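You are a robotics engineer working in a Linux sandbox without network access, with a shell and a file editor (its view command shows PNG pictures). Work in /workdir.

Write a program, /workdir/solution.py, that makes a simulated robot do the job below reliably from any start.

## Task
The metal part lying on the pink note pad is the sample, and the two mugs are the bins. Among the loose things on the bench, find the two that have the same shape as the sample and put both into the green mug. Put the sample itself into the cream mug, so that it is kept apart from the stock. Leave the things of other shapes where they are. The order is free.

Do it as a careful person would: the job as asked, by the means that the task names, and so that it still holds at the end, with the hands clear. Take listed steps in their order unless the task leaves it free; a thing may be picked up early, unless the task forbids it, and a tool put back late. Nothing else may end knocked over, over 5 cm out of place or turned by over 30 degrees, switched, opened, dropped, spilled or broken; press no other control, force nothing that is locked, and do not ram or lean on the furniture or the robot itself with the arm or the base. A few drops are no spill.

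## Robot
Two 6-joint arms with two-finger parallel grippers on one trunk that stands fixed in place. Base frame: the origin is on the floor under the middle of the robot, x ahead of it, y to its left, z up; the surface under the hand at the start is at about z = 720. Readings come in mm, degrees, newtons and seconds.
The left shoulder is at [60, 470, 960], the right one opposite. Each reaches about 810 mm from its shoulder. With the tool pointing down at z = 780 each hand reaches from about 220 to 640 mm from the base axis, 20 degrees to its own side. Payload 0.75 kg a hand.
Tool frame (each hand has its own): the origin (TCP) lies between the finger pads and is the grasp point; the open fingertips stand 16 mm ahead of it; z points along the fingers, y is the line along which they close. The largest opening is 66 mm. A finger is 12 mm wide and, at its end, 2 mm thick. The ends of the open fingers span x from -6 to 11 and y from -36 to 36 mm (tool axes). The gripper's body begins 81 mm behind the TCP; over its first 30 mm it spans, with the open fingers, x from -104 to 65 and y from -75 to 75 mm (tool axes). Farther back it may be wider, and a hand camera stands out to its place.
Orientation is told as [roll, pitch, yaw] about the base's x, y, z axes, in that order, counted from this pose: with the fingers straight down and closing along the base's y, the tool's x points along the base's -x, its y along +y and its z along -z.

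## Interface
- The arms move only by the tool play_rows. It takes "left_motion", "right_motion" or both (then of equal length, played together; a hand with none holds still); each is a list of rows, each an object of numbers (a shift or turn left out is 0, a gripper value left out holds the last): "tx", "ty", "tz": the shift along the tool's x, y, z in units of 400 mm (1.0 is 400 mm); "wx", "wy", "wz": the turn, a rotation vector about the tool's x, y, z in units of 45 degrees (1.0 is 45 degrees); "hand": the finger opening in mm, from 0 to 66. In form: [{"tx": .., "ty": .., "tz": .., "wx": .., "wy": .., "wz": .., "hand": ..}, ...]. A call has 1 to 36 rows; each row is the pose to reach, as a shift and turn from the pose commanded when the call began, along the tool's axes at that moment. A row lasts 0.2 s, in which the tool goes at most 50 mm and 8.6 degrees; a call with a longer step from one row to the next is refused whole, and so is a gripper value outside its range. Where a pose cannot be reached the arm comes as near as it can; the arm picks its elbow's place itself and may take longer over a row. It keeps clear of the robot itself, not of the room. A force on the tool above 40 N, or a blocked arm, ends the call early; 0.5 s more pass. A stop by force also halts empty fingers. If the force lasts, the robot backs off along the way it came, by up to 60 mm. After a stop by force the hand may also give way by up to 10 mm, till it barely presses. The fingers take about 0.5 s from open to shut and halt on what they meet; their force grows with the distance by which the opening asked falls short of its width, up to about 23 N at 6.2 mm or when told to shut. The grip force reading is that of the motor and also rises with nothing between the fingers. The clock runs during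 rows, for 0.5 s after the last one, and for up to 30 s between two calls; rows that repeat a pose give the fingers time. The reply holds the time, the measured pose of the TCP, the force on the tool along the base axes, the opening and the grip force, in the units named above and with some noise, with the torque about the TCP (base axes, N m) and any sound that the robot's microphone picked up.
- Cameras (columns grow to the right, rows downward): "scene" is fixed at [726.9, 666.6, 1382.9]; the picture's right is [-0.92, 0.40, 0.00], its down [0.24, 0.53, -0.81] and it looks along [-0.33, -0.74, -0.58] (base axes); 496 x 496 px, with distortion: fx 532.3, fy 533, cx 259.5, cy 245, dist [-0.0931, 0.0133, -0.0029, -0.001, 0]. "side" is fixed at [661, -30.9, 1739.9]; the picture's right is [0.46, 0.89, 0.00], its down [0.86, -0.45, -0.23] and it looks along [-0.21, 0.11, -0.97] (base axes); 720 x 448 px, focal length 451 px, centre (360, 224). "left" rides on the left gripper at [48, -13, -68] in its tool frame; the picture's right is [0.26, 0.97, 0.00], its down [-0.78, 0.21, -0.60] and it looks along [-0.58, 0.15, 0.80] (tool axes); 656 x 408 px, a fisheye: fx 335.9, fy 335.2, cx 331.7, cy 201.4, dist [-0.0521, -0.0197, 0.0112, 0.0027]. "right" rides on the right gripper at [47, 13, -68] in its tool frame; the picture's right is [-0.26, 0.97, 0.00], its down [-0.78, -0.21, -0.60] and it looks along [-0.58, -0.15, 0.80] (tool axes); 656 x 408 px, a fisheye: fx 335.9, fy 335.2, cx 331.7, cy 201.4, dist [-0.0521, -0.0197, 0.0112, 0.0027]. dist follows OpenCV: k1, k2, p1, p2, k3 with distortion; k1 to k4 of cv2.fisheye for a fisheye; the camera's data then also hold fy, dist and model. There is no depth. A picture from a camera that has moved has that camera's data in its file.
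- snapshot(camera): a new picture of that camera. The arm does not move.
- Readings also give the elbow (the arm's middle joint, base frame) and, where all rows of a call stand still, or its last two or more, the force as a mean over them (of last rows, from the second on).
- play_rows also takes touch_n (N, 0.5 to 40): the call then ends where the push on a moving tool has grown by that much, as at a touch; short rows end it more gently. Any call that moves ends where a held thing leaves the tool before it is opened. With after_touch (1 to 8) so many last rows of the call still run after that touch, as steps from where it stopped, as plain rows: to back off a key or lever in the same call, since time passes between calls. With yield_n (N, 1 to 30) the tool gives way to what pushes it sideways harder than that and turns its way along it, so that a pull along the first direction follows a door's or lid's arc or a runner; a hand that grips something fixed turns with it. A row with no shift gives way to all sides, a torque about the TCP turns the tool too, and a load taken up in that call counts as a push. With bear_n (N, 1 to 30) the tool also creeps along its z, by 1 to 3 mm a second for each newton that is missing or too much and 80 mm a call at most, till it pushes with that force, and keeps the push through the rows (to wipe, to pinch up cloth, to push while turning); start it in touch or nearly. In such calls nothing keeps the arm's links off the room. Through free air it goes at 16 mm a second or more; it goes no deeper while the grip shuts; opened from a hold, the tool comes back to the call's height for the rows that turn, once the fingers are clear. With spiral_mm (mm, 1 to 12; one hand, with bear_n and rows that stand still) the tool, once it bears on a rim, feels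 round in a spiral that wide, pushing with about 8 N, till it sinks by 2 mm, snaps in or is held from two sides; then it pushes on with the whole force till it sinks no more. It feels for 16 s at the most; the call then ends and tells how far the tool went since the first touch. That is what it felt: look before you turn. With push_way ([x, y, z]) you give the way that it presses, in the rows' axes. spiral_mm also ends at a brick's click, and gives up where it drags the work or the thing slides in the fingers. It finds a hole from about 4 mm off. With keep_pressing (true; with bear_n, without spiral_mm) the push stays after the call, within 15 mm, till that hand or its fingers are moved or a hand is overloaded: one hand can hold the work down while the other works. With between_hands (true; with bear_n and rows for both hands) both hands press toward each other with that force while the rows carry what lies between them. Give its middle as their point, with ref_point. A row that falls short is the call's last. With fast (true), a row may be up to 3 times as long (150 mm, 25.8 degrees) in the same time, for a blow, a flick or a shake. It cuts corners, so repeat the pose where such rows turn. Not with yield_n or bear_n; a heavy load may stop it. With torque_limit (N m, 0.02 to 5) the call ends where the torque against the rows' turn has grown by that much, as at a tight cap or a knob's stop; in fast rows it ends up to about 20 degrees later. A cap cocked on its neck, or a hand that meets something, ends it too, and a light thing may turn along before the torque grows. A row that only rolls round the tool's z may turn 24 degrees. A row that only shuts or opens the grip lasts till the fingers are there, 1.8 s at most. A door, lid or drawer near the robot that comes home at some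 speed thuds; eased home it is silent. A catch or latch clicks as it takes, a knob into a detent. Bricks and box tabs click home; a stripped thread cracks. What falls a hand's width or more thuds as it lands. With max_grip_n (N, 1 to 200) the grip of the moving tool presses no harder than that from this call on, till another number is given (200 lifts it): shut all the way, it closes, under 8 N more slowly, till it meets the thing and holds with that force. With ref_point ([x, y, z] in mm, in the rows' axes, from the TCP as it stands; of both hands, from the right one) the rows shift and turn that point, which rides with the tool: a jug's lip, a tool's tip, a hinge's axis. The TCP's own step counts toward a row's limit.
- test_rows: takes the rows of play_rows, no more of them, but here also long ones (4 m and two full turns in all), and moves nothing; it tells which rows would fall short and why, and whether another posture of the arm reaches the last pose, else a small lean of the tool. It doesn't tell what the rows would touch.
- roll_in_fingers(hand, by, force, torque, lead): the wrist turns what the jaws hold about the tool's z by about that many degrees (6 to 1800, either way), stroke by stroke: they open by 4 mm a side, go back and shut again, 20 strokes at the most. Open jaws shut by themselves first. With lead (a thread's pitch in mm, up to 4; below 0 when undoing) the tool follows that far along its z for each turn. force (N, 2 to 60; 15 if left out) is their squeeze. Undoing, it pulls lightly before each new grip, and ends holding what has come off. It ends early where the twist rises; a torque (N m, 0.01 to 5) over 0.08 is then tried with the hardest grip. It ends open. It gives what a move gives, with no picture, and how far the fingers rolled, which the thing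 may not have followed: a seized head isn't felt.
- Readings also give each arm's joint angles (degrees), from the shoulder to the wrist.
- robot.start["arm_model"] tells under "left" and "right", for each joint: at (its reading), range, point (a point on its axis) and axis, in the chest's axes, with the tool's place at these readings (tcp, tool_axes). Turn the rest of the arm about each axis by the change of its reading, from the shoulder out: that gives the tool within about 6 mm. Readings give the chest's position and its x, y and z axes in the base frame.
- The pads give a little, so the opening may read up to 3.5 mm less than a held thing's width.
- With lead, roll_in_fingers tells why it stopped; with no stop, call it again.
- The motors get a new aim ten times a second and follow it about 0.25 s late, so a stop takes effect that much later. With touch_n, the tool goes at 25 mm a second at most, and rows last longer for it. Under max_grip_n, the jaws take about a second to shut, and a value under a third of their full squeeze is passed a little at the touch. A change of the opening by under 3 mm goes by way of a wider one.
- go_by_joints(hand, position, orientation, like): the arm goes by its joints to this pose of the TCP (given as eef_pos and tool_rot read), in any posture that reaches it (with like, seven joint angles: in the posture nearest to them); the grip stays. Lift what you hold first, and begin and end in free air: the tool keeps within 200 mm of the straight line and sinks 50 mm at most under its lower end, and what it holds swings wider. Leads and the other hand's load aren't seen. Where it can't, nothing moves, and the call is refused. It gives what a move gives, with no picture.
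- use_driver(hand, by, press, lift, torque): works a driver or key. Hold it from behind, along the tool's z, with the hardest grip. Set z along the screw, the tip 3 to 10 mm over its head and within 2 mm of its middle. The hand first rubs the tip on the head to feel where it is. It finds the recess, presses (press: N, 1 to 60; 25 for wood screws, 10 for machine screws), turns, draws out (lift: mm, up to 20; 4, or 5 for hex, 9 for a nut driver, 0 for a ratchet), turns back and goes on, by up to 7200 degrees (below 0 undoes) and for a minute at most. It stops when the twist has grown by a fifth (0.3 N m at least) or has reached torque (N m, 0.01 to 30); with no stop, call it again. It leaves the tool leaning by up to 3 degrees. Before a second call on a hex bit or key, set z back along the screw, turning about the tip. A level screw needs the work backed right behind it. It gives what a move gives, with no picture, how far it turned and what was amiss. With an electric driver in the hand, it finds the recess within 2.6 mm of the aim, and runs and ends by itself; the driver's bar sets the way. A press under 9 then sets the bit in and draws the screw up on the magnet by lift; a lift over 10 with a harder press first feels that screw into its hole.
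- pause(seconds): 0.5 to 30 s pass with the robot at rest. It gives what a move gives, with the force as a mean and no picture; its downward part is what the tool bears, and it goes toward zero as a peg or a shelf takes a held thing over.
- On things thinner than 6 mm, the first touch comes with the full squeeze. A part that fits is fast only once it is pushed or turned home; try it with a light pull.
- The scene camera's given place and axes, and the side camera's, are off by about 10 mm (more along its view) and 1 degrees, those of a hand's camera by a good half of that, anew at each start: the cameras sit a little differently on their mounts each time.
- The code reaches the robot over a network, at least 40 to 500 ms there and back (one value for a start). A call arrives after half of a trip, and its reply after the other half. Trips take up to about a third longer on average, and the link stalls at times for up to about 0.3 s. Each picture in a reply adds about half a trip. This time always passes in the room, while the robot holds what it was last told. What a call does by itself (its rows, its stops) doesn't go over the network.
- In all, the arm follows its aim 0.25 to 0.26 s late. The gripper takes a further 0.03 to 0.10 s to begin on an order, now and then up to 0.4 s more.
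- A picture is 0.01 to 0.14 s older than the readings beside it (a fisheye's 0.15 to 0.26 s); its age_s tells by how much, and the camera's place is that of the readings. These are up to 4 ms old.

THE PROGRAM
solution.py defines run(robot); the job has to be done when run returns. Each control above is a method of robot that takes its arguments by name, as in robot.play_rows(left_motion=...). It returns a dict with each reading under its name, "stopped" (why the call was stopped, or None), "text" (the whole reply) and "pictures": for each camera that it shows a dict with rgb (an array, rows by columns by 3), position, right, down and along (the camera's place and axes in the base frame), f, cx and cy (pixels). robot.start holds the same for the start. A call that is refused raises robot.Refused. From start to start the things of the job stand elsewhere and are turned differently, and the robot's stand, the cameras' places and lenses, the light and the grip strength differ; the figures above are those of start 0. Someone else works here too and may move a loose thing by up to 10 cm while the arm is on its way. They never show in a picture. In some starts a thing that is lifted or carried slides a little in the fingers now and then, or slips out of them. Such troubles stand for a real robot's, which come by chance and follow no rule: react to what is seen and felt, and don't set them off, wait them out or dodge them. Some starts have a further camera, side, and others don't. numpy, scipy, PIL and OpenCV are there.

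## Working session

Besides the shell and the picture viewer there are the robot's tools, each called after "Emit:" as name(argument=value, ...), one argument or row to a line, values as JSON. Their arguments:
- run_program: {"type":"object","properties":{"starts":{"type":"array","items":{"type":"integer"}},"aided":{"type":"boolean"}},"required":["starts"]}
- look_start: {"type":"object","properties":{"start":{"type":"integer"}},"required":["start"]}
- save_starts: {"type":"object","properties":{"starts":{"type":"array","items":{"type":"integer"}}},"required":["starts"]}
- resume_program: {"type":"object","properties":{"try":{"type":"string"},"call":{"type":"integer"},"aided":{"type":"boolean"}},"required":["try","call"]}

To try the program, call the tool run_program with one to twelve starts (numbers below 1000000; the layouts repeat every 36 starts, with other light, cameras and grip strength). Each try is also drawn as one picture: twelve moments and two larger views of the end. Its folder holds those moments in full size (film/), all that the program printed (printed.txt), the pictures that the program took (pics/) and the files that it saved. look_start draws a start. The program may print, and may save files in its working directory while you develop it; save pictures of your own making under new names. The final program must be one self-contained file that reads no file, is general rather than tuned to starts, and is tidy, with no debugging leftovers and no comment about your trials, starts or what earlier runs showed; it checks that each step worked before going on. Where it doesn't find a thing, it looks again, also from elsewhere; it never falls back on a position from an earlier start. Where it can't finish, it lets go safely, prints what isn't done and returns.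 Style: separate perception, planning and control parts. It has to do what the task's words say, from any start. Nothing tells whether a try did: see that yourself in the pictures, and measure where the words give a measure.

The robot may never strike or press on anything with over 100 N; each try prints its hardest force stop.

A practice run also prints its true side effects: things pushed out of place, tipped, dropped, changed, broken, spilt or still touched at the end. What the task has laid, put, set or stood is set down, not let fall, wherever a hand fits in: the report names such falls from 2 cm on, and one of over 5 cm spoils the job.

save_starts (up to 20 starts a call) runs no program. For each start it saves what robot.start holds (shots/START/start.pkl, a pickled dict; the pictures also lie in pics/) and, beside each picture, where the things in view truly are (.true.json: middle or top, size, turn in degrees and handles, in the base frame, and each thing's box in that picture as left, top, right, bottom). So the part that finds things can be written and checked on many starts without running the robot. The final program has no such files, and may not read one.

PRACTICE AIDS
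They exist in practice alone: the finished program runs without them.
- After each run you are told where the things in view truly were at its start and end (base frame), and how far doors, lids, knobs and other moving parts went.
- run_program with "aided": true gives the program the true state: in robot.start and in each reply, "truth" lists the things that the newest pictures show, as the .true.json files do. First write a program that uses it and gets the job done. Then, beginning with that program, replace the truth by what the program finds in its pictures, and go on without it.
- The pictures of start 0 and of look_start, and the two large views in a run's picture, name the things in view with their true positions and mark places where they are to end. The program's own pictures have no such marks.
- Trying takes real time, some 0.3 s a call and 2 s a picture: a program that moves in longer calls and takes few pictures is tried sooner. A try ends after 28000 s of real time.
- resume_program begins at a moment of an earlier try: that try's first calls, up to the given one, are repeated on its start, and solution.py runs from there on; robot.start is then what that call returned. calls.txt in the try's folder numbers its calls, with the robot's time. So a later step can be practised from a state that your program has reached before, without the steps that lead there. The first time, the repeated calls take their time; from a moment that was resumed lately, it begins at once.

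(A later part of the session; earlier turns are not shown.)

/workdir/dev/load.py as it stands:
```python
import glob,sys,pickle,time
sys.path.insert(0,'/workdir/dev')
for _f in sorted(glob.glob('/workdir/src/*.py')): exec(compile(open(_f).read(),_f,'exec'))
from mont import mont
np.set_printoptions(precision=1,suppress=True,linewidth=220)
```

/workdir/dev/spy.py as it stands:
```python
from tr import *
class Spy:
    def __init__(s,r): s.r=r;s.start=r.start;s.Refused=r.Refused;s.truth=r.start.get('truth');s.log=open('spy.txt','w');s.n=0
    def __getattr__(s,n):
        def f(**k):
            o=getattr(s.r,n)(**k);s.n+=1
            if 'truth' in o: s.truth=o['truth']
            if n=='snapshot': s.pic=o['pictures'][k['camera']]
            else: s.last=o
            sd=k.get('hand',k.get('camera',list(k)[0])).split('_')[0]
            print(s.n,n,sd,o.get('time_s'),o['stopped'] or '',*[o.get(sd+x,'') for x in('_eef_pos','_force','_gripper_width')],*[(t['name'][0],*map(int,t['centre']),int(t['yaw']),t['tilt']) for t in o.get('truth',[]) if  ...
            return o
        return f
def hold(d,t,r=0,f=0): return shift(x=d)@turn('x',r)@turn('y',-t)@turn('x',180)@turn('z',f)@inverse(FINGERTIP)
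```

Emit:
run_program(
  starts=[1096,1097,1098,1099,1100,1101,1102,1103,1104,1105],
)

```text
start 1096: the program ran to its end; ended at 317 s after 200 calls; force stops 0; side effects: none; picture: runs/045_start1096/film.png
truly, at the start (base frame, mm): teaspoon middle [490.0, 203.0, 727.0], turned -94.0 degrees; mug middle [533.0, 23.0, 767.0], turned -73.0 degrees; teaspoon middle [280.0, -17.0, 727.0], turned -112.0 degrees; teaspoon middle [445.0, -220.0, 736.0], turned -90.0 degrees; mug middle [611.0, -141.0, 767.0], turned -137.0 degrees; pencil middle [310.0, 100.0, 724.0], turned -5.0 degrees; room key middle [365.0, 20.0, 721.0], turned -90.0 degrees; marker pen middle [350.0, 290.0, 729.0], turned -10.0 degrees; usb stick middle [295.0, -170.0, 724.0], turned -90.0 degrees; sticky notes middle [445.0, -220.0, 725.0], turned -90.0 degrees; front left coiled white cable wide plug middle [656.0, 189.0, 735.0], turned 36.0 degrees; coiled ivory cable small plug middle [668.0, 104.0, 732.0], turned -163.0 degrees
truly, at the end (base frame, mm): teaspoon middle [536.0, 36.0, 787.0], turned 164.0 degrees; mug middle [533.0, 23.0, 767.0], turned -73.0 degrees; teaspoon middle [547.0, 34.0, 790.0], turned 164.0 degrees; teaspoon middle [638.0, -113.0, 791.0], turned -133.0 degrees; mug middle [611.0, -141.0, 767.0], turned -137.0 degrees; marker pen middle [350.0, 290.0, 729.0], turned -10.0 degrees
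truly, parts that move: left bench drawer slides from 0 (shut) to 360 (open) mm: 0 at the start, 0 to 0 on the way, 0 at the end; right bench drawer slides from 0 (shut) to 360 (open) mm: 0 at the start, 0 to 0 on the way, 0 at the end; right lamp switch turns from -7 (shut) to 7 (open) degrees: 7 at the start, 7 to 7 on the way, 7 at the end; left lamp switch turns from -7 (shut) to 7 (open) degrees: -7 at the start, -7 to -7 on the way, -7 at the end
Done: the sample into the cream mug.
Done: the first matching spoon into the green mug.
Done: the second matching spoon into the green mug.

start 1097: the program ran to its end; ended at 356 s after 230 calls; force stops 0; side effects: none; picture: runs/045_start1097/film.png
truly, at the start (base frame, mm): teaspoon middle [323.0, 164.0, 727.0], turned 164.0 degrees; mug middle [489.0, 137.0, 767.0], turned -86.0 degrees; teaspoon middle [316.0, -97.0, 727.0], turned -75.0 degrees; teaspoon middle [395.0, -220.0, 736.0], turned -90.0 degrees; mug middle [592.0, -85.0, 767.0], turned 158.0 degrees; pencil middle [260.0, 100.0, 724.0], turned -5.0 degrees; room key middle [315.0, 20.0, 721.0], turned -90.0 degrees; usb stick middle [245.0, -170.0, 724.0], turned -90.0 degrees; sticky notes middle [395.0, -220.0, 725.0], turned -90.0 degrees; marker pen middle [300.0, 290.0, 729.0], turned -10.0 degrees
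truly, at the end (base frame, mm): teaspoon middle [508.0, 161.0, 790.0], turned -152.0 degrees; mug middle [489.0, 137.0, 767.0], turned -86.0 degrees; teaspoon middle [501.0, 153.0, 786.0], turned -165.0 degrees; teaspoon middle [620.0, -70.0, 793.0], turned -121.0 degrees; mug middle [592.0, -85.0, 767.0], turned 158.0 degrees; marker pen middle [300.0, 290.0, 729.0], turned -10.0 degrees; sticky notes middle [397.0, -219.0, 725.0], turned -90.0 degrees
truly, parts that move: right lamp switch turns from -7 (shut) to 7 (open) degrees: 7 at the start, 7 to 7 on the way, 7 at the end; left lamp switch turns from -7 (shut) to 7 (open) degrees: -7 at the start, -7 to -7 on the way, -7 at the end; fan speed dial turns from 0 (shut) to 240 (open) degrees: 0 at the start, 0 to 0 on the way, 0 at the end
Setback: the left arm stopped: stopped in row 6 (left hand): the held thing left the tool; the commanded pose is now the measured one.
Done: the sample into the cream mug.
Done: the first matching spoon into the green mug.
Done: the second matching spoon into the green mug.

start 1098: the program ran to its end; ended at 446 s after 271 calls; force stops 0; side effects: none; picture: runs/045_start1098/film.png
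truly, at the start (base frame, mm): teaspoon middle [235.0, 186.0, 727.0], turned 47.0 degrees; mug middle [453.0, 224.0, 767.0], turned -71.0 degrees; teaspoon middle [232.0, -46.0, 727.0], turned -52.0 degrees; teaspoon middle [395.0, -220.0, 736.0], turned -90.0 degrees; mug middle [502.0, -80.0, 767.0], turned 71.0 degrees; pencil middle [260.0, 100.0, 724.0], turned -5.0 degrees; room key middle [315.0, 20.0, 721.0], turned -90.0 degrees; usb stick middle [245.0, -170.0, 724.0], turned -90.0 degrees; marker pen middle [300.0, 290.0, 729.0], turned -10.0 degrees; sticky notes middle [395.0, -220.0, 725.0], turned -90.0 degrees; front left coiled white cable wide plug middle [606.0, 189.0, 735.0], turned 36.0 degrees; coiled ivory cable small plug middle [618.0, 104.0, 732.0], turned -163.0 degrees; front left coiled white cable middle [626.0, 188.0, 727.0]; front left coiled white cable small plug middle [630.0, 211.0, 734.0], turned 56.0 degrees; coiled ivory cable middle [637.0, 126.0, 727.0]
truly, at the end (base frame, mm): teaspoon middle [458.0, 221.0, 792.0], turned 93.0 degrees; mug middle [453.0, 224.0, 767.0], turned -71.0 degrees; teaspoon middle [467.0, 253.0, 792.0], turned -162.0 degrees; teaspoon middle [504.0, -76.0, 791.0], turned -116.0 degrees; mug middle [502.0, -80.0, 767.0], turned 71.0 degrees; marker pen middle [300.0, 290.0, 729.0], turned -10.0 degrees; sticky notes middle [400.0, -220.0, 725.0], turned -91.0 degrees
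truly, parts that move: right lamp switch turns from -7 (shut) to 7 (open) degrees: 7 at the start, 7 to 7 on the way, 7 at the end
Done: the sample into the cream mug.
Done: the first matching spoon into the green mug.
Done: the second matching spoon into the green mug.

start 1099: the program ran to its end; ended at 457 s after 341 calls; force stops 1, the hardest at 40 N; side effects: none; picture: runs/045_start1099/film.png
truly, at the start (base frame, mm): teaspoon middle [226.0, 240.0, 727.0], turned 10.0 degrees; mug middle [475.0, 244.0, 767.0], turned -125.0 degrees; teaspoon middle [367.0, -8.0, 727.0], turned 81.0 degrees; teaspoon middle [395.0, -170.0, 736.0], turned -90.0 degrees; mug middle [535.0, -25.0, 767.0], turned 66.0 degrees; sticky notes middle [395.0, -170.0, 725.0], turned -90.0 degrees; usb stick middle [245.0, -120.0, 724.0], turned -90.0 degrees; pencil middle [260.0, 150.0, 724.0], turned -5.0 degrees; room key middle [315.0, 70.0, 721.0], turned -90.0 degrees; marker pen middle [300.0, 340.0, 729.0], turned -10.0 degrees; front left coiled white cable wide plug middle [606.0, 239.0, 735.0], turned 36.0 degrees
truly, at the end (base frame, mm): teaspoon middle [494.0, 247.0, 788.0], turned 123.0 degrees; mug middle [475.0, 244.0, 767.0], turned -125.0 degrees; teaspoon middle [491.0, 240.0, 790.0], turned 111.0 degrees; teaspoon middle [535.0, -20.0, 791.0], turned -109.0 degrees; mug middle [535.0, -25.0, 767.0], turned 66.0 degrees; marker pen middle [300.0, 340.0, 729.0], turned -10.0 degrees; right white pillow middle [630.0, -606.0, 794.0]
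truly, parts that move: right lamp switch turns from -7 (shut) to 7 (open) degrees: 7 at the start, 7 to 7 on the way, 7 at the end; left lamp switch turns from -7 (shut) to 7 (open) degrees: -7 at the start, -7 to -7 on the way, -7 at the end
Setback: the first matching spoon is no longer under the hand.
Setback: the left arm stopped: stopped in row 7 (left hand): the force on the tool passed its limit at 40 N (the readings are from after the stop); the commanded pose is now the measured one.
Done: the sample into the cream mug.
Done: the first matching spoon into the green mug.
Done: the second matching spoon into the green mug.

start 1100: the program ran to its end; ended at 306 s after 207 calls; force stops 0; side effects: none; picture: runs/045_start1100/film.png
truly, at the start (base frame, mm): teaspoon middle [367.0, 190.0, 727.0], turned 156.0 degrees; mug middle [548.0, 81.0, 767.0], turned -127.0 degrees; teaspoon middle [268.0, -29.0, 727.0], turned 71.0 degrees; teaspoon middle [445.0, -220.0, 736.0], turned -90.0 degrees; mug middle [607.0, -137.0, 767.0], turned -122.0 degrees; pencil middle [310.0, 100.0, 724.0], turned -5.0 degrees; usb stick middle [295.0, -170.0, 724.0], turned -90.0 degrees; room key middle [365.0, 20.0, 721.0], turned -90.0 degrees; sticky notes middle [445.0, -220.0, 725.0], turned -90.0 degrees; marker pen middle [350.0, 290.0, 729.0], turned -10.0 degrees
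truly, at the end (base frame, mm): teaspoon middle [577.0, 89.0, 789.0], turned 139.0 degrees; mug middle [548.0, 81.0, 767.0], turned -127.0 degrees; teaspoon middle [566.0, 74.0, 791.0], turned 107.0 degrees; teaspoon middle [628.0, -101.0, 792.0], turned -126.0 degrees; mug middle [607.0, -137.0, 767.0], turned -122.0 degrees; marker pen middle [350.0, 290.0, 729.0], turned -10.0 degrees
truly, parts that move: left bench drawer slides from 0 (shut) to 360 (open) mm: 0 at the start, 0 to 0 on the way, 0 at the end; right bench drawer slides from 0 (shut) to 360 (open) mm: 0 at the start, 0 to 0 on the way, 0 at the end; right lamp switch turns from -7 (shut) to 7 (open) degrees: 7 at the start, 7 to 7 on the way, 7 at the end
Done: the sample into the cream mug.
Done: the first matching spoon into the green mug.
Done: the second matching spoon into the green mug.

start 1101: the program ran to its end; ended at 402 s after 303 calls; force stops 0; side effects: none; picture: runs/045_start1101/film.png
truly, at the start (base frame, mm): teaspoon middle [232.0, 235.0, 727.0], turned 19.0 degrees; mug middle [466.0, 227.0, 767.0], turned 112.0 degrees; teaspoon middle [368.0, -6.0, 727.0], turned -86.0 degrees; teaspoon middle [395.0, -170.0, 736.0], turned -90.0 degrees; mug middle [473.0, -2.0, 767.0], turned 78.0 degrees; sticky notes middle [395.0, -170.0, 725.0], turned -90.0 degrees; usb stick middle [245.0, -120.0, 724.0], turned -90.0 degrees; room key middle [315.0, 70.0, 721.0], turned -90.0 degrees; pencil middle [260.0, 150.0, 724.0], turned -5.0 degrees; marker pen middle [300.0, 340.0, 729.0], turned -10.0 degrees
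truly, at the end (base frame, mm): teaspoon middle [437.0, 155.0, 790.0], turned -179.0 degrees; mug middle [409.0, 174.0, 767.0], turned 112.0 degrees; teaspoon middle [424.0, 150.0, 785.0], turned 171.0 degrees; teaspoon middle [474.0, 2.0, 791.0], turned -109.0 degrees; mug middle [473.0, -2.0, 767.0], turned 78.0 degrees; marker pen middle [300.0, 340.0, 729.0], turned -10.0 degrees; right white pillow middle [630.0, -606.0, 794.0]
truly, parts that move: right lamp switch turns from -7 (shut) to 7 (open) degrees: 7 at the start, 7 to 7 on the way, 7 at the end; left lamp switch turns from -7 (shut) to 7 (open) degrees: -7 at the start, -7 to -7 on the way, -7 at the end
Setback: the left fingers stand 0.0 mm apart, which is no spoon's handle.
Setback: the left fingers stand 0.0 mm apart, which is no spoon's handle.
Done: the sample into the cream mug.
Done: the first matching spoon into the green mug.
Done: the second matching spoon into the green mug.

start 1102: the program ran to its end; ended at 373 s after 274 calls; force stops 0; side effects: none; picture: runs/045_start1102/film.png
truly, at the start (base frame, mm): teaspoon middle [235.0, 167.0, 727.0], turned 8.0 degrees; mug middle [485.0, 137.0, 767.0], turned 30.0 degrees; teaspoon middle [255.0, -59.0, 727.0], turned 0.0 degrees; teaspoon middle [395.0, -220.0, 736.0], turned -90.0 degrees; mug middle [589.0, -107.0, 767.0], turned 35.0 degrees; pencil middle [260.0, 100.0, 724.0], turned -5.0 degrees; room key middle [315.0, 20.0, 721.0], turned -90.0 degrees; marker pen middle [300.0, 290.0, 729.0], turned -10.0 degrees; usb stick middle [245.0, -170.0, 724.0], turned -90.0 degrees; sticky notes middle [395.0, -220.0, 725.0], turned -90.0 degrees; front left coiled white cable wide plug middle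 [606.0, 189.0, 735.0], turned 36.0 degrees; coiled ivory cable small plug middle [618.0, 104.0, 732.0], turned -163.0 degrees; front left coiled white cable middle [626.0, 188.0, 727.0]; coiled ivory cable middle [637.0, 126.0, 727.0]; front left coiled white cable small plug middle [630.0, 211.0, 734.0], turned 56.0 degrees; coiled ivory cable wide plug middle [658.0, 121.0, 735.0], turned -150.0 degrees
truly, at the end (base frame, mm): teaspoon middle [483.0, 123.0, 787.0], turned 163.0 degrees; mug middle [485.0, 137.0, 767.0], turned 30.0 degrees; teaspoon middle [492.0, 129.0, 791.0], turned -171.0 degrees; teaspoon middle [582.0, -96.0, 791.0], turned -114.0 degrees; mug middle [589.0, -107.0, 767.0], turned 35.0 degrees; marker pen middle [300.0, 290.0, 729.0], turned -10.0 degrees; sticky notes middle [400.0, -219.0, 725.0], turned -91.0 degrees
truly, parts that move: right lamp switch turns from -7 (shut) to 7 (open) degrees: 7 at the start, 7 to 7 on the way, 7 at the end; left lamp switch turns from -7 (shut) to 7 (open) degrees: -7 at the start, -7 to -7 on the way, -7 at the end
Setback: the left arm stopped: stopped in row 6 (left hand): the held thing left the tool; the commanded pose is now the measured one.
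Done: the sample into the cream mug.
Done: the first matching spoon into the green mug.
Done: the second matching spoon into the green mug.

start 1103: the program ran to its end; ended at 427 s after 324 calls; force stops 0; side effects: none; picture: runs/045_start1103/film.png
truly, at the start (base frame, mm): teaspoon middle [292.0, 271.0, 727.0], turned 175.0 degrees; mug middle [453.0, 321.0, 767.0], turned -125.0 degrees; teaspoon middle [342.0, 55.0, 727.0], turned -4.0 degrees; teaspoon middle [395.0, -120.0, 736.0], turned -90.0 degrees; mug middle [483.0, 100.0, 767.0], turned 109.0 degrees; usb stick middle [245.0, -70.0, 724.0], turned -90.0 degrees; sticky notes middle [395.0, -120.0, 725.0], turned -90.0 degrees; room key middle [315.0, 120.0, 721.0], turned -90.0 degrees; pencil middle [260.0, 200.0, 724.0], turned -5.0 degrees; marker pen middle [300.0, 390.0, 729.0], turned -10.0 degrees
truly, at the end (base frame, mm): teaspoon middle [473.0, 325.0, 787.0], turned 153.0 degrees; mug middle [453.0, 321.0, 767.0], turned -125.0 degrees; teaspoon middle [483.0, 328.0, 791.0], turned 177.0 degrees; teaspoon middle [493.0, 104.0, 791.0], turned -104.0 degrees; mug middle [483.0, 100.0, 767.0], turned 109.0 degrees; marker pen middle [300.0, 390.0, 729.0], turned -10.0 degrees; right white pillow middle [630.0, -556.0, 794.0]
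truly, parts that move: right lamp switch turns from -7 (shut) to 7 (open) degrees: 7 at the start, 7 to 7 on the way, 7 at the end
Setback: the first matching spoon is no longer under the hand.
Setback: the left fingers stand 1.7 mm apart, which is no spoon's handle.
Done: the sample into the cream mug.
Done: the first matching spoon into the green mug.
Done: the second matching spoon into the green mug.

start 1104: the program ran to its end; ended at 465 s after 289 calls; force stops 0; side effects: pencil was pushed out of place; picture: runs/045_start1104/film.png
truly, at the start (base frame, mm): teaspoon middle [285.0, 189.0, 727.0], turned 8.0 degrees; mug middle [512.0, 188.0, 767.0], turned 152.0 degrees; teaspoon middle [247.0, 2.0, 727.0], turned -76.0 degrees; teaspoon middle [445.0, -220.0, 736.0], turned -90.0 degrees; mug middle [603.0, -86.0, 767.0], turned 167.0 degrees; usb stick middle [295.0, -170.0, 724.0], turned -90.0 degrees; marker pen middle [350.0, 290.0, 729.0], turned -10.0 degrees; pencil middle [310.0, 100.0, 724.0], turned -5.0 degrees; sticky notes middle [445.0, -220.0, 725.0], turned -90.0 degrees; room key middle [365.0, 20.0, 721.0], turned -90.0 degrees; front left coiled white cable wide plug middle [656.0, 189.0, 735.0], turned 36.0 degrees; front left coiled white cable small plug middle [680.0, 211.0, 734.0], turned 56.0 degrees; front left coiled white cable middle [676.0, 188.0, 727.0]; coiled ivory cable small plug middle [668.0, 104.0, 732.0], turned -163.0 degrees; coiled ivory cable middle [687.0, 126.0, 727.0]; back left coiled white cable small plug middle [716.0, 208.0, 737.0], turned 152.0 degrees
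truly, at the end (base frame, mm): teaspoon middle [542.0, 183.0, 789.0], turned -165.0 degrees; mug middle [512.0, 188.0, 767.0], turned 152.0 degrees; teaspoon middle [548.0, 184.0, 790.0], turned -168.0 degrees; teaspoon middle [638.0, -73.0, 792.0], turned -145.0 degrees; mug middle [603.0, -86.0, 767.0], turned 167.0 degrees; marker pen middle [350.0, 290.0, 729.0], turned -10.0 degrees; sticky notes middle [451.0, -220.0, 725.0], turned -92.0 degrees
truly, parts that move: left bench drawer slides from 0 (shut) to 360 (open) mm: 0 at the start, 0 to 0 on the way, 0 at the end; right bench drawer slides from 0 (shut) to 360 (open) mm: 0 at the start, 0 to 0 on the way, 0 at the end; right lamp switch turns from -7 (shut) to 7 (open) degrees: 7 at the start, 7 to 7 on the way, 7 at the end
Setback: the left arm stopped: stopped in row 6 (left hand): the held thing left the tool; the commanded pose is now the measured one.
Setback: the left arm stopped: stopped (left hand): the held thing left the tool; the commanded pose is now the measured one.
Setback: the left arm stopped: stopped (left hand): the held thing left the tool; the commanded pose is now the measured one.
Done: the sample into the cream mug.
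Done: the first matching spoon into the green mug.
Done: the second matching spoon into the green mug.

start 1105: the program ran to its end; ended at 298 s after 209 calls; force stops 0; side effects: none; picture: runs/045_start1105/film.png
truly, at the start (base frame, mm): teaspoon middle [328.0, 258.0, 727.0], turned 6.0 degrees; mug middle [499.0, 160.0, 767.0], turned 129.0 degrees; teaspoon middle [303.0, -17.0, 727.0], turned -157.0 degrees; teaspoon middle [395.0, -170.0, 736.0], turned -90.0 degrees; mug middle [551.0, -23.0, 767.0], turned -102.0 degrees; sticky notes middle [395.0, -170.0, 725.0], turned -90.0 degrees; usb stick middle [245.0, -120.0, 724.0], turned -90.0 degrees; pencil middle [260.0, 150.0, 724.0], turned -5.0 degrees; marker pen middle [300.0, 340.0, 729.0], turned -10.0 degrees; room key middle [315.0, 70.0, 721.0], turned -90.0 degrees; front left coiled white cable wide plug middle [606.0, 239.0, 735.0], turned 36.0 degrees; coiled ivory cable small plug middle [618.0, 154.0, 732.0], turned -163.0 degrees; front left coiled white cable small plug middle [630.0, 261.0, 734.0], turned 56.0 degrees; front left coiled white cable middle [626.0, 238.0, 727.0]; coiled ivory cable middle [637.0, 176.0, 727.0]; coiled ivory cable wide plug middle [658.0, 171.0, 735.0], turned -150.0 degrees
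truly, at the end (base frame, mm): teaspoon middle [515.0, 123.0, 791.0], turned 115.0 degrees; mug middle [499.0, 160.0, 767.0], turned 129.0 degrees; teaspoon middle [529.0, 141.0, 789.0], turned 149.0 degrees; teaspoon middle [561.0, 15.0, 790.0], turned -116.0 degrees; mug middle [551.0, -23.0, 767.0], turned -102.0 degrees; marker pen middle [300.0, 340.0, 729.0], turned -10.0 degrees; right white pillow middle [630.0, -606.0, 794.0]
truly, parts that move: right lamp switch turns from -7 (shut) to 7 (open) degrees: 7 at the start, 7 to 7 on the way, 7 at the end; left lamp switch turns from -7 (shut) to 7 (open) degrees: -7 at the start, -7 to -7 on the way, -7 at the end
Done: the sample into the cream mug.
Done: the first matching spoon into the green mug.
Done: the second matching spoon into the green mug.
```

View /workdir/runs/045_start1104/film.png

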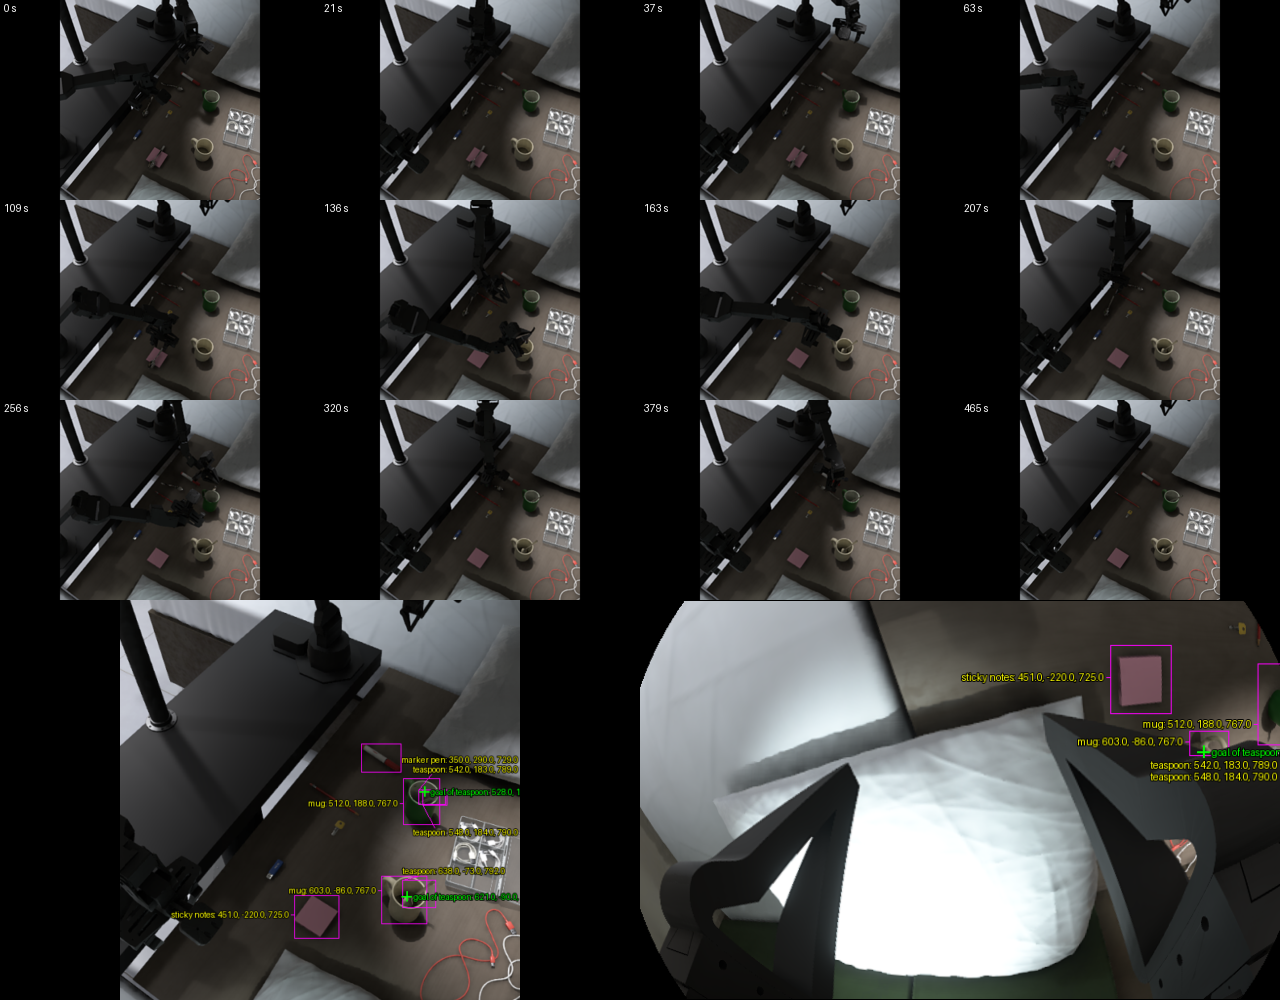

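```bash
cd /workdir; f(){ awk '{printf "%s:%s:%s ", $1,$2,substr($4,1,2)}' $1 | fold -w 4000; echo; }; f runs/045_start1104/calls.txt | cut -c1500-; ls runs/045_start1104/pics | grep png | tr '\n' ' '; echo; echo; f runs/045_start1099/calls.txt | cut -c1500-; cat dev/j.sh dev/t.sh; cat dev/sol_dev.py
```

```text
a 130:210.4:sn 131:212.6:go 132:213.8:pa 133:214.1:sn 134:217.5:pl 135:219.3:go 136:220.6:pa 137:220.9:sn 138:222.2:pl 139:224.0:pl 140:226.2:pl 141:227.2:pl 142:229.0:pl 143:231.0:pl 144:232.7:go 145:234.7:go 146:236.7:go 147:238.3:go 148:240.5:go 149:241.8:pa 150:242.1:sn 151:243.6:pl 152:244.9:pa 153:245.2:sn 154:248.9:go 155:251.3:pl 156:252.6:pa 157:252.8:sn 158:255.6:pl 159:257.7:go 160:258.7:go 161:260.8:go 162:262.8:go 163:264.0:pa 164:264.3:sn 165:265.9:pl 166:267.1:pa 167:267.4:sn 168:270.8:go 169:273.2:pl 170:274.5:pa 171:274.9:sn 172:280.0:pl 173:282.0:pl 174:285.0:pl 175:286.2:pl 176:288.1:go 177:290.1:go 178:292.3:go 179:293.6:pa 180:293.9:sn 181:296.3:go 182:297.6:pa 183:297.9:sn 184:299.6:go 185:300.9:pa 186:301.2:sn 187:304.2:go 188:305.4:pa 189:305.7:sn 190:307.5:go 191:308.8:pa 192:309.1:sn 193:311.6:pl 194:313.4:go 195:314.6:pa 196:314.9:sn 197:316.1:pl 198:317.9:pl 199:320.3:pl 200:321.4:pl 201:323.0:pl 202:325.0:pl 203:327.1:go 204:328.8:go 205:330.5:go 206:331.4:go 207:332.6:pl 208:334.2:pl 209:335.8:pl 210:337.0:pl 211:339.4:go 212:340.6:pa 213:340.9:sn 214:343.0:go 215:344.9:go 216:346.1:pa 217:346.4:sn 218:349.2:pl 219:350.8:go 220:352.4:go 221:353.7:pa 222:354.0:sn 223:355.3:pl 224:357.1:pl 225:359.3:pl 226:360.3:pl 227:362.1:pl 228:364.2:pl 229:366.1:go 230:367.5:go 231:368.5:go 232:369.7:pl 233:371.7:pl 234:373.3:pl 235:374.7:pl 236:376.9:go 237:378.8:go 238:380.1:pa 239:380.3:sn 240:382.4:go 241:383.7:pa 242:384.0:sn 243:387.0:pl 244:388.9:go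 245:390.7:go 246:392.5:go 247:393.8:pa 248:394.0:sn 249:395.2:pl 250:397.0:pl 251:399.2:pl 252:400.2:pl 253:402.0:pl 254:403.2:pl 255:404.7:pl 256:406.3:pl 257:408.1:go 258:411.2:go 259:413.3:go 260:415.4:go 261:417.3:go 262:418.6:pa 263:418.9:sn 264:420.4:pl 265:421.7:pa 266:422.0:sn 267:425.3:go 268:427.7:pl 269:429.0:pa 270:429.2:sn 271:434.4:pl 272:436.2:pl 273:439.2:pl 274:440.6:pl 275:442.6:go 276:444.5:go 277:446.9:go 278:449.3:go 279:450.6:pa 280:450.8:sn 281:452.7:go 282:454.3:go 283:455.6:pa 284:455.9:sn 285:457.9:go 286:459.2:pa 287:459.4:sn 288:463.0:go 289:464.7:go 
000_left.png 000_right.png 000_scene.png 000_side.png 005_left.png 008_left.png 012_left.png 015_left.png 019_left.png 023_left.png 028_left.png 032_left.png 035_left.png 041_right.png 045_right.png 048_right.png 052_right.png 055_right.png 059_right.png 064_right.png 068_right.png 071_right.png 075_right.png 078_right.png 084_right.png 099_left.png 102_left.png 107_left.png 119_right.png 124_right.png 127_right.png 133_left.png 136_left.png 141_left.png 156_left.png 159_left.png 164_left.png 179_right.png 182_right.png 186_right.png 194_right.png 197_right.png 202_right.png 212_left.png 215_left.png 218_left.png 222_left.png 225_left.png 229_left.png 248_left.png 252_left.png 257_left.png 276_left.png 279_left.png 285_left.png 301_right.png 305_right.png 309_right.png 320_left.png 324_left.png 327_left.png 

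31:179.1:go 132:180.2:pa 133:180.2:sn 134:181.9:go 135:183.6:go 136:184.7:pa 137:184.7:sn 138:187.5:go 139:188.9:go 140:190.4:go 141:191.4:pa 142:191.5:sn 143:192.8:go 144:193.9:pa 145:193.9:sn 146:195.3:go 147:196.4:pa 148:196.5:sn 149:198.1:go 150:199.2:pa 151:199.2:sn 152:200.5:go 153:201.6:pa 154:201.6:sn 155:203.2:go 156:204.3:pa 157:204.3:sn 158:206.0:go 159:207.5:go 160:208.6:pa 161:208.6:sn 162:210.4:go 163:211.4:pa 164:211.5:sn 165:212.6:go 166:213.7:pa 167:213.7:sn 168:215.3:go 169:216.8:go 170:218.2:go 171:219.3:pa 172:219.4:sn 173:220.7:go 174:221.8:pa 175:221.8:sn 176:223.2:go 177:224.3:pa 178:224.3:sn 179:225.9:go 180:227.0:pa 181:227.1:sn 182:228.4:go 183:229.4:pa 184:229.5:sn 185:231.1:go 186:232.1:pa 187:232.2:sn 188:233.8:go 189:235.3:go 190:236.4:pa 191:236.5:sn 192:238.2:go 193:239.3:pa 194:239.3:sn 195:240.4:go 196:241.5:pa 197:241.5:sn 198:256.1:go 199:257.6:go 200:259.2:go 201:260.9:go 202:261.9:pa 203:262.0:sn 204:263.8:go 205:264.9:pa 206:264.9:sn 207:267.3:pl 208:268.8:go 209:270.2:go 210:271.6:go 211:272.7:pa 212:272.8:sn 213:273.8:pl 214:275.4:pl 215:277.4:pl 216:278.1:pl 217:279.7:pl 218:281.4:pl 219:284.1:go 220:285.9:go 221:287.8:go 222:289.6:go 223:290.7:pa 224:290.8:sn 225:292.2:pl 226:293.2:pa 227:293.3:sn 228:296.1:go 229:298.2:pl 230:299.3:pa 231:299.3:sn 232:304.2:pl 233:305.8:pl 234:308.6:pl 235:309.7:pl 236:311.6:go 237:313.4:go 238:315.0:go 239:316.5:go 240:317.6:pa 241:317.6:sn 242:319.8:go 243:320.8:pa 244:320.9:sn 245:323.1:go 246:324.1:pa 247:324.2:sn 248:326.6:go 249:327.7:pa 250:327.8:sn 251:329.6:go 252:330.7:pa 253:330.7:sn 254:332.8:pl 255:334.4:go 256:335.9:go 257:337.5:go 258:338.6:pa 259:338.6:sn 260:339.6:pl 261:341.2:pl 262:343.1:pl 263:343.9:pl 264:345.5:pl 265:346.4:pl 266:348.0:pl 267:349.4:pl 268:351.1:go 269:352.8:go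 270:354.5:go 271:356.2:go 272:357.9:go 273:359.6:pl 274:362.0:pl 275:364.0:go 276:365.3:go 277:366.8:go 278:368.4:go 279:369.9:go 280:371.4:go 281:372.6:go 282:374.4:pl 283:376.4:pl 284:377.1:pl 285:378.9:pl 286:380.2:pl 287:381.4:pl 288:383.2:go 289:384.3:pa 290:384.3:sn 291:385.8:go 292:386.8:pa 293:386.9:sn 294:389.0:pl 295:390.4:go 296:391.9:go 297:393.4:go 298:394.4:pa 299:394.5:sn 300:395.5:pl 301:397.1:pl 302:399.0:pl 303:399.8:pl 304:401.4:pl 305:403.2:pl 306:404.9:go 307:406.9:go 308:408.1:go 309:410.1:go 310:412.0:go 311:412.9:go 312:413.9:go 313:415.8:go 314:417.6:go 315:418.7:pa 316:418.7:sn 317:419.9:pl 318:421.0:pa 319:421.0:sn 320:423.9:go 321:426.1:pl 322:427.1:pa 323:42

#!/bin/bash
# j.sh run start from to
awk -v a=$3 -v b=$4 '$1>=a && $1<=b' /workdir/runs/$(printf %03d $1)_start$2/job.txt | sed "s/array//g; s/[][()',]//g; s/\. / /g; s/  */ /g; s/the first matching spoon/1st/; s/the second matching spoon/2nd/" | cut -c1-170
#!/bin/bash
# t.sh run start from to : only the things that changed
awk -v a=$3 -v b=$4 '$1>=a && $1<=b && $2!="pause" && $2!="snapshot"' /workdir/runs/$(printf %03d $1)_start$2/spy.txt | python -c "
import sys,re
last=[]
for l in sys.stdin:
    m=re.findall(r\"\('[mt]'[^)]*\)\",l);h=l.split(\"('\")[0].replace('; the commanded pose is now the measured one','').replace('go_by_joints','go').replace('play_rows','pl')
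    print(re.sub(r'[][,\']','',h+' '.join(x for x in m if x not in last)));last=m or last
"
import sys; sys.path.insert(0,'/workdir/dev')
from harness import harness as run
```

```bash
cd /workdir; python3 -c "
from PIL import Image, ImageDraw
import numpy as np
d='runs/045_start1104/pics/'
names=['133_left','156_left','164_left','222_left','229_left','248_left','257_left','276_left','285_left']
W=Image.new('RGB',(1500,933))
for k,n in enumerate(names):
    i=Image.open(d+n+'.png').convert('RGB')
    i=Image.fromarray((255*(np.array(i)/255.)**0.7).astype('uint8')).resize((500,311))
    ImageDraw.Draw(i).text((3,3),n,fill='yellow')
    W.paste(i,(500*(k%3),311*(k//3)))
W.save('dev/peek1104.png')
"
cat > dev/sol_peek.py <<'EOF'
def run(robot):
    s=robot.start
    print({k:v for k,v in s.items() if k.startswith('left_') and ('pos' in k or 'rot' in k or 'width' in k or 'angles' in k) or k=='stopped'})
    seen={}
    for c in ('scene','side','left'):
        try:
            r=robot.snapshot(camera=c)
            t=r.get('truth')
            if isinstance(t,dict): t=sum((v if isinstance(v,list) else [v] for v in t.values()),[])
            for x in t or []:
                seen[str((x.get('name'),x.get('middle'),x.get('turn')))]=1
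        except Exception as e: print(c,e)
    print([k for k in seen if any(w in k for w in ('spoon','pencil','marker','key'))])
EOF
cat dev/harness.py; cp dev/sol_peek.py solution.py
```

```text
from spy import *
import load,traceback,inspect
SEEN=set()
def harness(robot,patch=None):
    robot=Spy(robot);LOG=[];CALLS=[];out=open('job.txt','w');J=[]
    def say(*a): print('%3d'%robot.n,*a,file=out,flush=True)
    load.print=lambda *a:(say('PRINT',*a),None if a[0].startswith("Done") or (robot.n,a[0]) in SEEN or SEEN.add((robot.n,a[0])) else print(robot.n,str(a[0]).replace('Setback: ','').split('; the comm')[0][:130]))
    sp=lambda p:'None' if p is None else '(%.0f %.0f %.0f y%.0f p%.0f%s)'%(*middle(p),bearing_of(p[:3,0]),np.degrees(np.arcsin(p[2,0])),' OVER' if p[2,2]<0 else '')
    look=Arm.look
    def spied(a):
        v=look(a);v.index=len(LOG)
        LOG.append(dict(tag=[f.function for f in inspect.stack()[1:] if f.function not in('look_at','f')][0],n=robot.n,side=a.side,pic={k:x for k,x in robot.pic.items() if k!='rgb'},png=cv2.imencode('.png',robot.pic['rgb'])[1],joints=a.joints,width=a.width,truth=robot.truth));return v
    Arm.look=spied
    def wrap(name,show):
        g=getattr(load,name)
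        def f(views,*a):
            t=time.time();r=g(views,*a);I=[getattr(v,'view',v).index for v in views];CALLS.append((name,I,([[(v.tool,v.backdrop.index,v.view.mouth) for v in views]] if name=='measure_hold' else [])+copy.deepcopy([list(x) if type(x).__name__=='dict_values' else None if isinstance(x,BenchMap) else x for x in a]),copy.deepcopy(r)));x=show(r,views,*a)
            if x is not None: say(name,'%d-%d'%(I[0],I[-1]),x)
            return r
        setattr(load,name,f)
    wrap('find_spoons',lambda r,V,m,*a:[sp(p)+'%.2f'%spoon_likeness(past_mugs(V,m),p) for p in r])
    wrap('find_mugs',lambda r,*a:[(m.colour,m.rim.round(),int(m.ear)) for m in r.values()])
    wrap('spoon_below',lambda r,V,p:(sp(r),(100*LYING_SPOON.support(V,p if r is None else r,.8)).round()))
    wrap('measure_hold',lambda r,V,h:(hd(h),None if r is None else (hd(r),round(HELD_SPOON.score(V,inverse(r),.7),2),(100*HELD_SPOON.support(V,inverse(r),.7)).round(),min([round(length(t['centre']-middle(V[-1].tool@inverse(r)))) for t in robot.truth or [] if t['name']=='teaspoon']+[999]))))
    wrap('standing_spoons',lambda r,V,m:[sp(p)+str((100*STANDING_SPOON.support([v.past([],(m.rim,34)) for v in V],p,.7)).round()) for p in r])
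    wrap('mug_has_moved',lambda r,V,m:(m.colour,r,(refine_rim(V,m.rim,3)[0]-m.rim).round(),round(refine_rim(V,m.rim,3)[1],2)) if r or len(V)==1 else None)
    def method(cls,name,show):
        g=getattr(cls,name)
        def f(s,*a):
            r=g(s,*a);say(name,show(r,s,*a));return r
        setattr(cls,name,f)
    method(Job,'__init__',lambda r,s,*a:J.append(s))
    method(Job,'plan',lambda r,s,e:e.name+' '+desc(r))
    method(Job,'bring_over',lambda r,s,a,m:'%.1f bend %d tip %s pitch %.0f'%(r.cost,r.bend,(place(r.tool@inverse(a.load.hold)@SPOON_TIP)-m.rim+[0,0,88]).round(),np.degrees(np.arccos(-r.tool[2,2]))))
    method(Arm,'land',lambda r,a,p:(place(a.pose)-place(p),place(a.pose@FINGERTIP)[2].round(1),robot.last[a.side+'_force']))
    method(Arm,'release',lambda r,a:robot.last[a.side+'_force'])
    g=load.adjust_bundle;load.adjust_bundle=lambda *a:(lambda r:(say('bundle',r),r)[1])(g(*a))
    np.set_printoptions(legacy='1.25')
    if patch: patch(robot,say)
    try: load.run(robot)
    except Exception: say(traceback.format_exc());print(traceback.format_exc()[-700:])
    finally:
        pickle.dump(dict(start=robot.start,log=LOG,calls=CALLS,cal={s:(a.model.mount,a.model.errors) for s,a in J[0].arms.items()}),open('data.pkl','wb'))
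```

View /workdir/dev/peek1104.png

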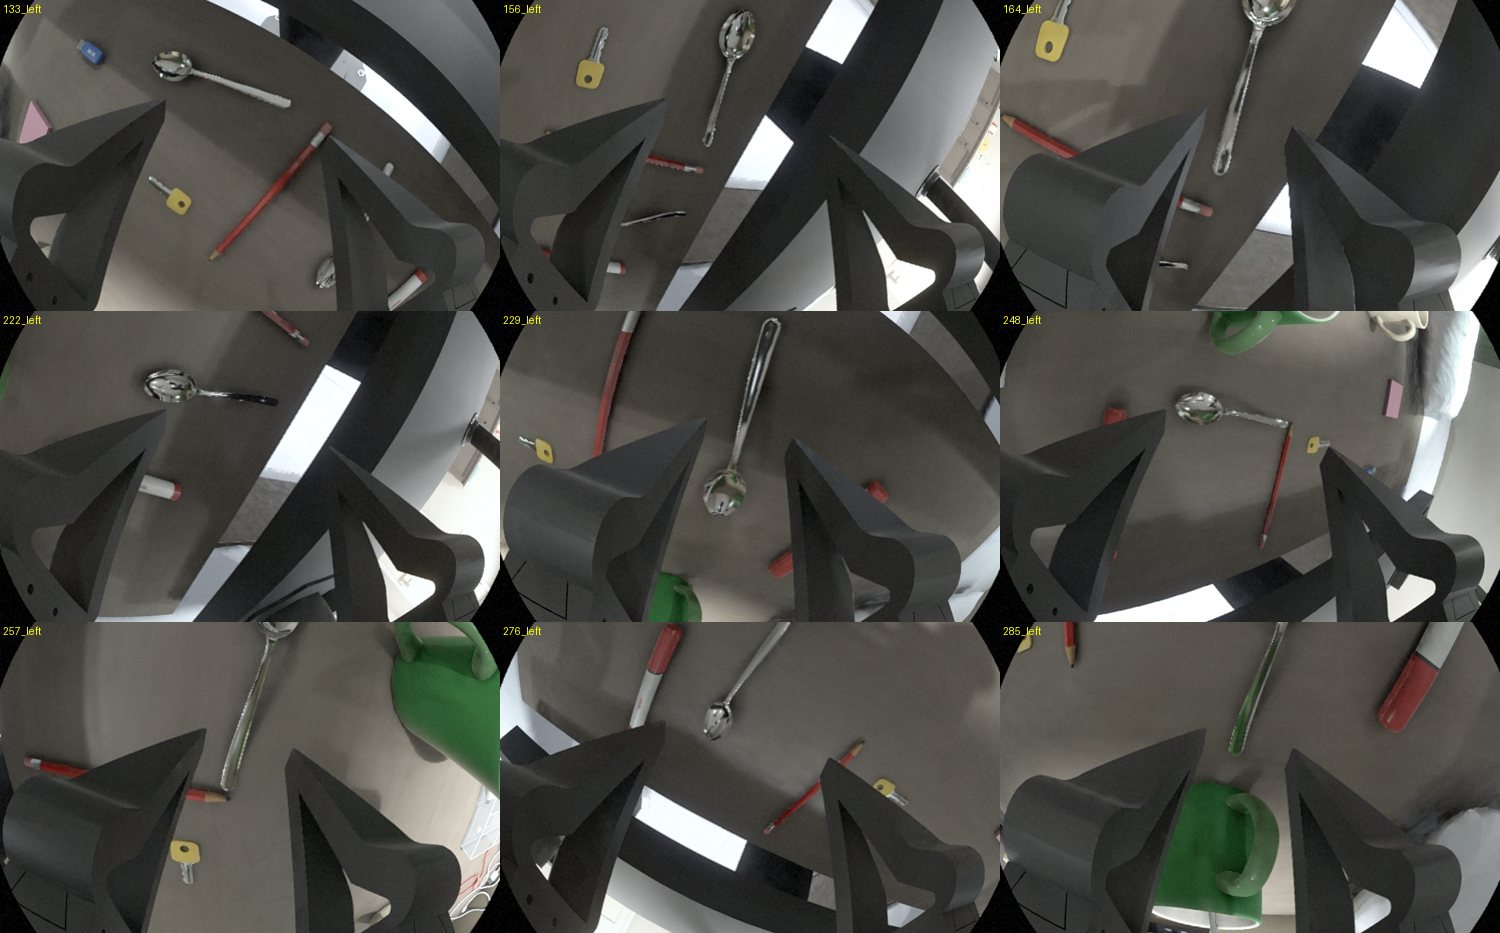

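Emit:
resume_program(
  try="045_start1104",
  call=205,
  aided=true,
)

```text
start 1104: the program ran to its end; ended at 332 s after 3 calls; force stops 0; side effects: pencil was pushed out of place; picture: runs/046_start1104/film.png
truly, at the start (base frame, mm): teaspoon middle [285.0, 189.0, 727.0], turned 8.0 degrees; mug middle [512.0, 188.0, 767.0], turned 152.0 degrees; teaspoon middle [247.0, 2.0, 727.0], turned -76.0 degrees; teaspoon middle [445.0, -220.0, 736.0], turned -90.0 degrees; mug middle [603.0, -86.0, 767.0], turned 167.0 degrees; usb stick middle [295.0, -170.0, 724.0], turned -90.0 degrees; marker pen middle [350.0, 290.0, 729.0], turned -10.0 degrees; pencil middle [310.0, 100.0, 724.0], turned -5.0 degrees; sticky notes middle [445.0, -220.0, 725.0], turned -90.0 degrees; room key middle [365.0, 20.0, 721.0], turned -90.0 degrees; front left coiled white cable wide plug middle [656.0, 189.0, 735.0], turned 36.0 degrees; front left coiled white cable small plug middle [680.0, 211.0, 734.0], turned 56.0 degrees; front left coiled white cable middle [676.0, 188.0, 727.0]; coiled ivory cable small plug middle [668.0, 104.0, 732.0], turned -163.0 degrees; coiled ivory cable middle [687.0, 126.0, 727.0]; back left coiled white cable small plug middle [716.0, 208.0, 737.0], turned 152.0 degrees
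truly, at the end (base frame, mm): teaspoon middle [406.0, 160.0, 727.0], turned 82.0 degrees; mug middle [512.0, 188.0, 767.0], turned 152.0 degrees; teaspoon middle [549.0, 184.0, 791.0], turned -170.0 degrees; teaspoon middle [638.0, -73.0, 792.0], turned -145.0 degrees; mug middle [603.0, -86.0, 767.0], turned 167.0 degrees; marker pen middle [350.0, 290.0, 729.0], turned -10.0 degrees; pencil middle [309.0, 95.0, 724.0], turned -6.0 degrees; room key middle [365.0, 20.0, 721.0], turned -90.0 degrees; front left coiled white cable wide plug middle [656.0, 189.0, 735.0], turned 36.0 degrees; coiled ivory cable small plug middle [668.0, 104.0, 732.0], turned -163.0 degrees; front left coiled white cable middle [676.0, 188.0, 727.0]; front left coiled white cable small plug middle [680.0, 211.0, 734.0], turned 56.0 degrees; coiled ivory cable middle [687.0, 126.0, 727.0]; coiled ivory cable wide plug middle [708.0, 121.0, 735.0], turned -150.0 degrees; back left coiled white cable small plug middle [716.0, 208.0, 737.0], turned 152.0 degrees; clear organiser box middle [717.0, 130.0, 733.0], turned -78.0 degrees
truly, parts that move: right lamp switch turns from -7 (shut) to 7 (open) degrees: 7 at the start, 7 to 7 on the way, 7 at the end
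{'stopped': None, 'left_eef_pos': [424.4, 173.7, 797.5], 'left_tool_rot': [2.5, 0.7, 94.9], 'left_gripper_width': 0.0, 'left_joint angles': [38.2, 36.5, 0.0, 87.8, 2.7, 57.1, 131.5]}
["('teaspoon', None, None)", "('marker pen', None, None)", "('pencil', None, None)", "('room key', None, None)"]
```

Emit:
resume_program(
  try="045_start1104",
  call=206,
  aided=true,
)

```text
start 1104: the program ran to its end; ended at 333 s after 3 calls; force stops 0; side effects: none; picture: runs/047_start1104/film.png
truly, at the start (base frame, mm): teaspoon middle [285.0, 189.0, 727.0], turned 8.0 degrees; mug middle [512.0, 188.0, 767.0], turned 152.0 degrees; teaspoon middle [247.0, 2.0, 727.0], turned -76.0 degrees; teaspoon middle [445.0, -220.0, 736.0], turned -90.0 degrees; mug middle [603.0, -86.0, 767.0], turned 167.0 degrees; usb stick middle [295.0, -170.0, 724.0], turned -90.0 degrees; marker pen middle [350.0, 290.0, 729.0], turned -10.0 degrees; pencil middle [310.0, 100.0, 724.0], turned -5.0 degrees; sticky notes middle [445.0, -220.0, 725.0], turned -90.0 degrees; room key middle [365.0, 20.0, 721.0], turned -90.0 degrees; front left coiled white cable wide plug middle [656.0, 189.0, 735.0], turned 36.0 degrees; front left coiled white cable small plug middle [680.0, 211.0, 734.0], turned 56.0 degrees; front left coiled white cable middle [676.0, 188.0, 727.0]; coiled ivory cable small plug middle [668.0, 104.0, 732.0], turned -163.0 degrees; coiled ivory cable middle [687.0, 126.0, 727.0]; back left coiled white cable small plug middle [716.0, 208.0, 737.0], turned 152.0 degrees
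truly, at the end (base frame, mm): teaspoon middle [379.0, 170.0, 727.0], turned 57.0 degrees; mug middle [512.0, 188.0, 767.0], turned 152.0 degrees; teaspoon middle [549.0, 184.0, 791.0], turned -170.0 degrees; teaspoon middle [638.0, -73.0, 792.0], turned -145.0 degrees; mug middle [603.0, -86.0, 767.0], turned 167.0 degrees; marker pen middle [350.0, 290.0, 729.0], turned -10.0 degrees; pencil middle [310.0, 100.0, 724.0], turned -5.0 degrees; room key middle [365.0, 20.0, 721.0], turned -90.0 degrees; front left coiled white cable wide plug middle [656.0, 189.0, 735.0], turned 36.0 degrees; coiled ivory cable small plug middle [668.0, 104.0, 732.0], turned -163.0 degrees; front left coiled white cable middle [676.0, 188.0, 727.0]; front left coiled white cable small plug middle [680.0, 211.0, 734.0], turned 56.0 degrees; coiled ivory cable middle [687.0, 126.0, 727.0]; coiled ivory cable wide plug middle [708.0, 121.0, 735.0], turned -150.0 degrees; back left coiled white cable small plug middle [716.0, 208.0, 737.0], turned 152.0 degrees; clear organiser box middle [717.0, 130.0, 733.0], turned -78.0 degrees
{'stopped': 'stopped (left hand): the held thing left the tool; the commanded pose is now the measured one', 'left_eef_pos': [424.9, 174.6, 797.6], 'left_tool_rot': [2.6, 0.6, 95.1], 'left_gripper_width': 0.0, 'left_joint angles': [38.1, 36.5, 0.0, 87.7, 2.7, 57.3, 131.6]}
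["('teaspoon', None, None)", "('marker pen', None, None)", "('pencil', None, None)", "('room key', None, None)"]
```

Emit:
resume_program(
  try="045_start1104",
  call=239,
  aided=true,
)

```text
start 1104: the program ran to its end; ended at 383 s after 3 calls; force stops 0; side effects: none; picture: runs/048_start1104/film.png
truly, at the start (base frame, mm): teaspoon middle [285.0, 189.0, 727.0], turned 8.0 degrees; mug middle [512.0, 188.0, 767.0], turned 152.0 degrees; teaspoon middle [247.0, 2.0, 727.0], turned -76.0 degrees; teaspoon middle [445.0, -220.0, 736.0], turned -90.0 degrees; mug middle [603.0, -86.0, 767.0], turned 167.0 degrees; usb stick middle [295.0, -170.0, 724.0], turned -90.0 degrees; marker pen middle [350.0, 290.0, 729.0], turned -10.0 degrees; pencil middle [310.0, 100.0, 724.0], turned -5.0 degrees; sticky notes middle [445.0, -220.0, 725.0], turned -90.0 degrees; room key middle [365.0, 20.0, 721.0], turned -90.0 degrees; front left coiled white cable wide plug middle [656.0, 189.0, 735.0], turned 36.0 degrees; front left coiled white cable small plug middle [680.0, 211.0, 734.0], turned 56.0 degrees; front left coiled white cable middle [676.0, 188.0, 727.0]; coiled ivory cable small plug middle [668.0, 104.0, 732.0], turned -163.0 degrees; coiled ivory cable middle [687.0, 126.0, 727.0]; back left coiled white cable small plug middle [716.0, 208.0, 737.0], turned 152.0 degrees
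truly, at the end (base frame, mm): teaspoon middle [379.0, 170.0, 727.0], turned 57.0 degrees; mug middle [512.0, 188.0, 767.0], turned 152.0 degrees; teaspoon middle [549.0, 184.0, 791.0], turned -170.0 degrees; teaspoon middle [638.0, -73.0, 792.0], turned -145.0 degrees; mug middle [603.0, -86.0, 767.0], turned 167.0 degrees; pencil middle [310.0, 100.0, 724.0], turned -5.0 degrees; marker pen middle [350.0, 290.0, 729.0], turned -10.0 degrees; room key middle [365.0, 20.0, 721.0], turned -90.0 degrees; front left coiled white cable wide plug middle [656.0, 189.0, 735.0], turned 36.0 degrees; coiled ivory cable small plug middle [668.0, 104.0, 732.0], turned -163.0 degrees; front left coiled white cable middle [676.0, 188.0, 727.0]; front left coiled white cable small plug middle [680.0, 211.0, 734.0], turned 56.0 degrees; coiled ivory cable middle [687.0, 126.0, 727.0]; coiled ivory cable wide plug middle [708.0, 121.0, 735.0], turned -150.0 degrees; back left coiled white cable small plug middle [716.0, 208.0, 737.0], turned 152.0 degrees; clear organiser box middle [717.0, 130.0, 733.0], turned -78.0 degrees
{'stopped': None, 'left_eef_pos': [418.5, 167.8, 862.4], 'left_tool_rot': [-15.8, -9.7, -165.7], 'left_gripper_width': 66.0, 'left_joint angles': [40.7, 42.3, 0.0, 65.2, -1.4, 91.0, -126.2]}
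["('teaspoon', None, None)", "('pencil', None, None)", "('marker pen', None, None)", "('room key', None, None)"]
```

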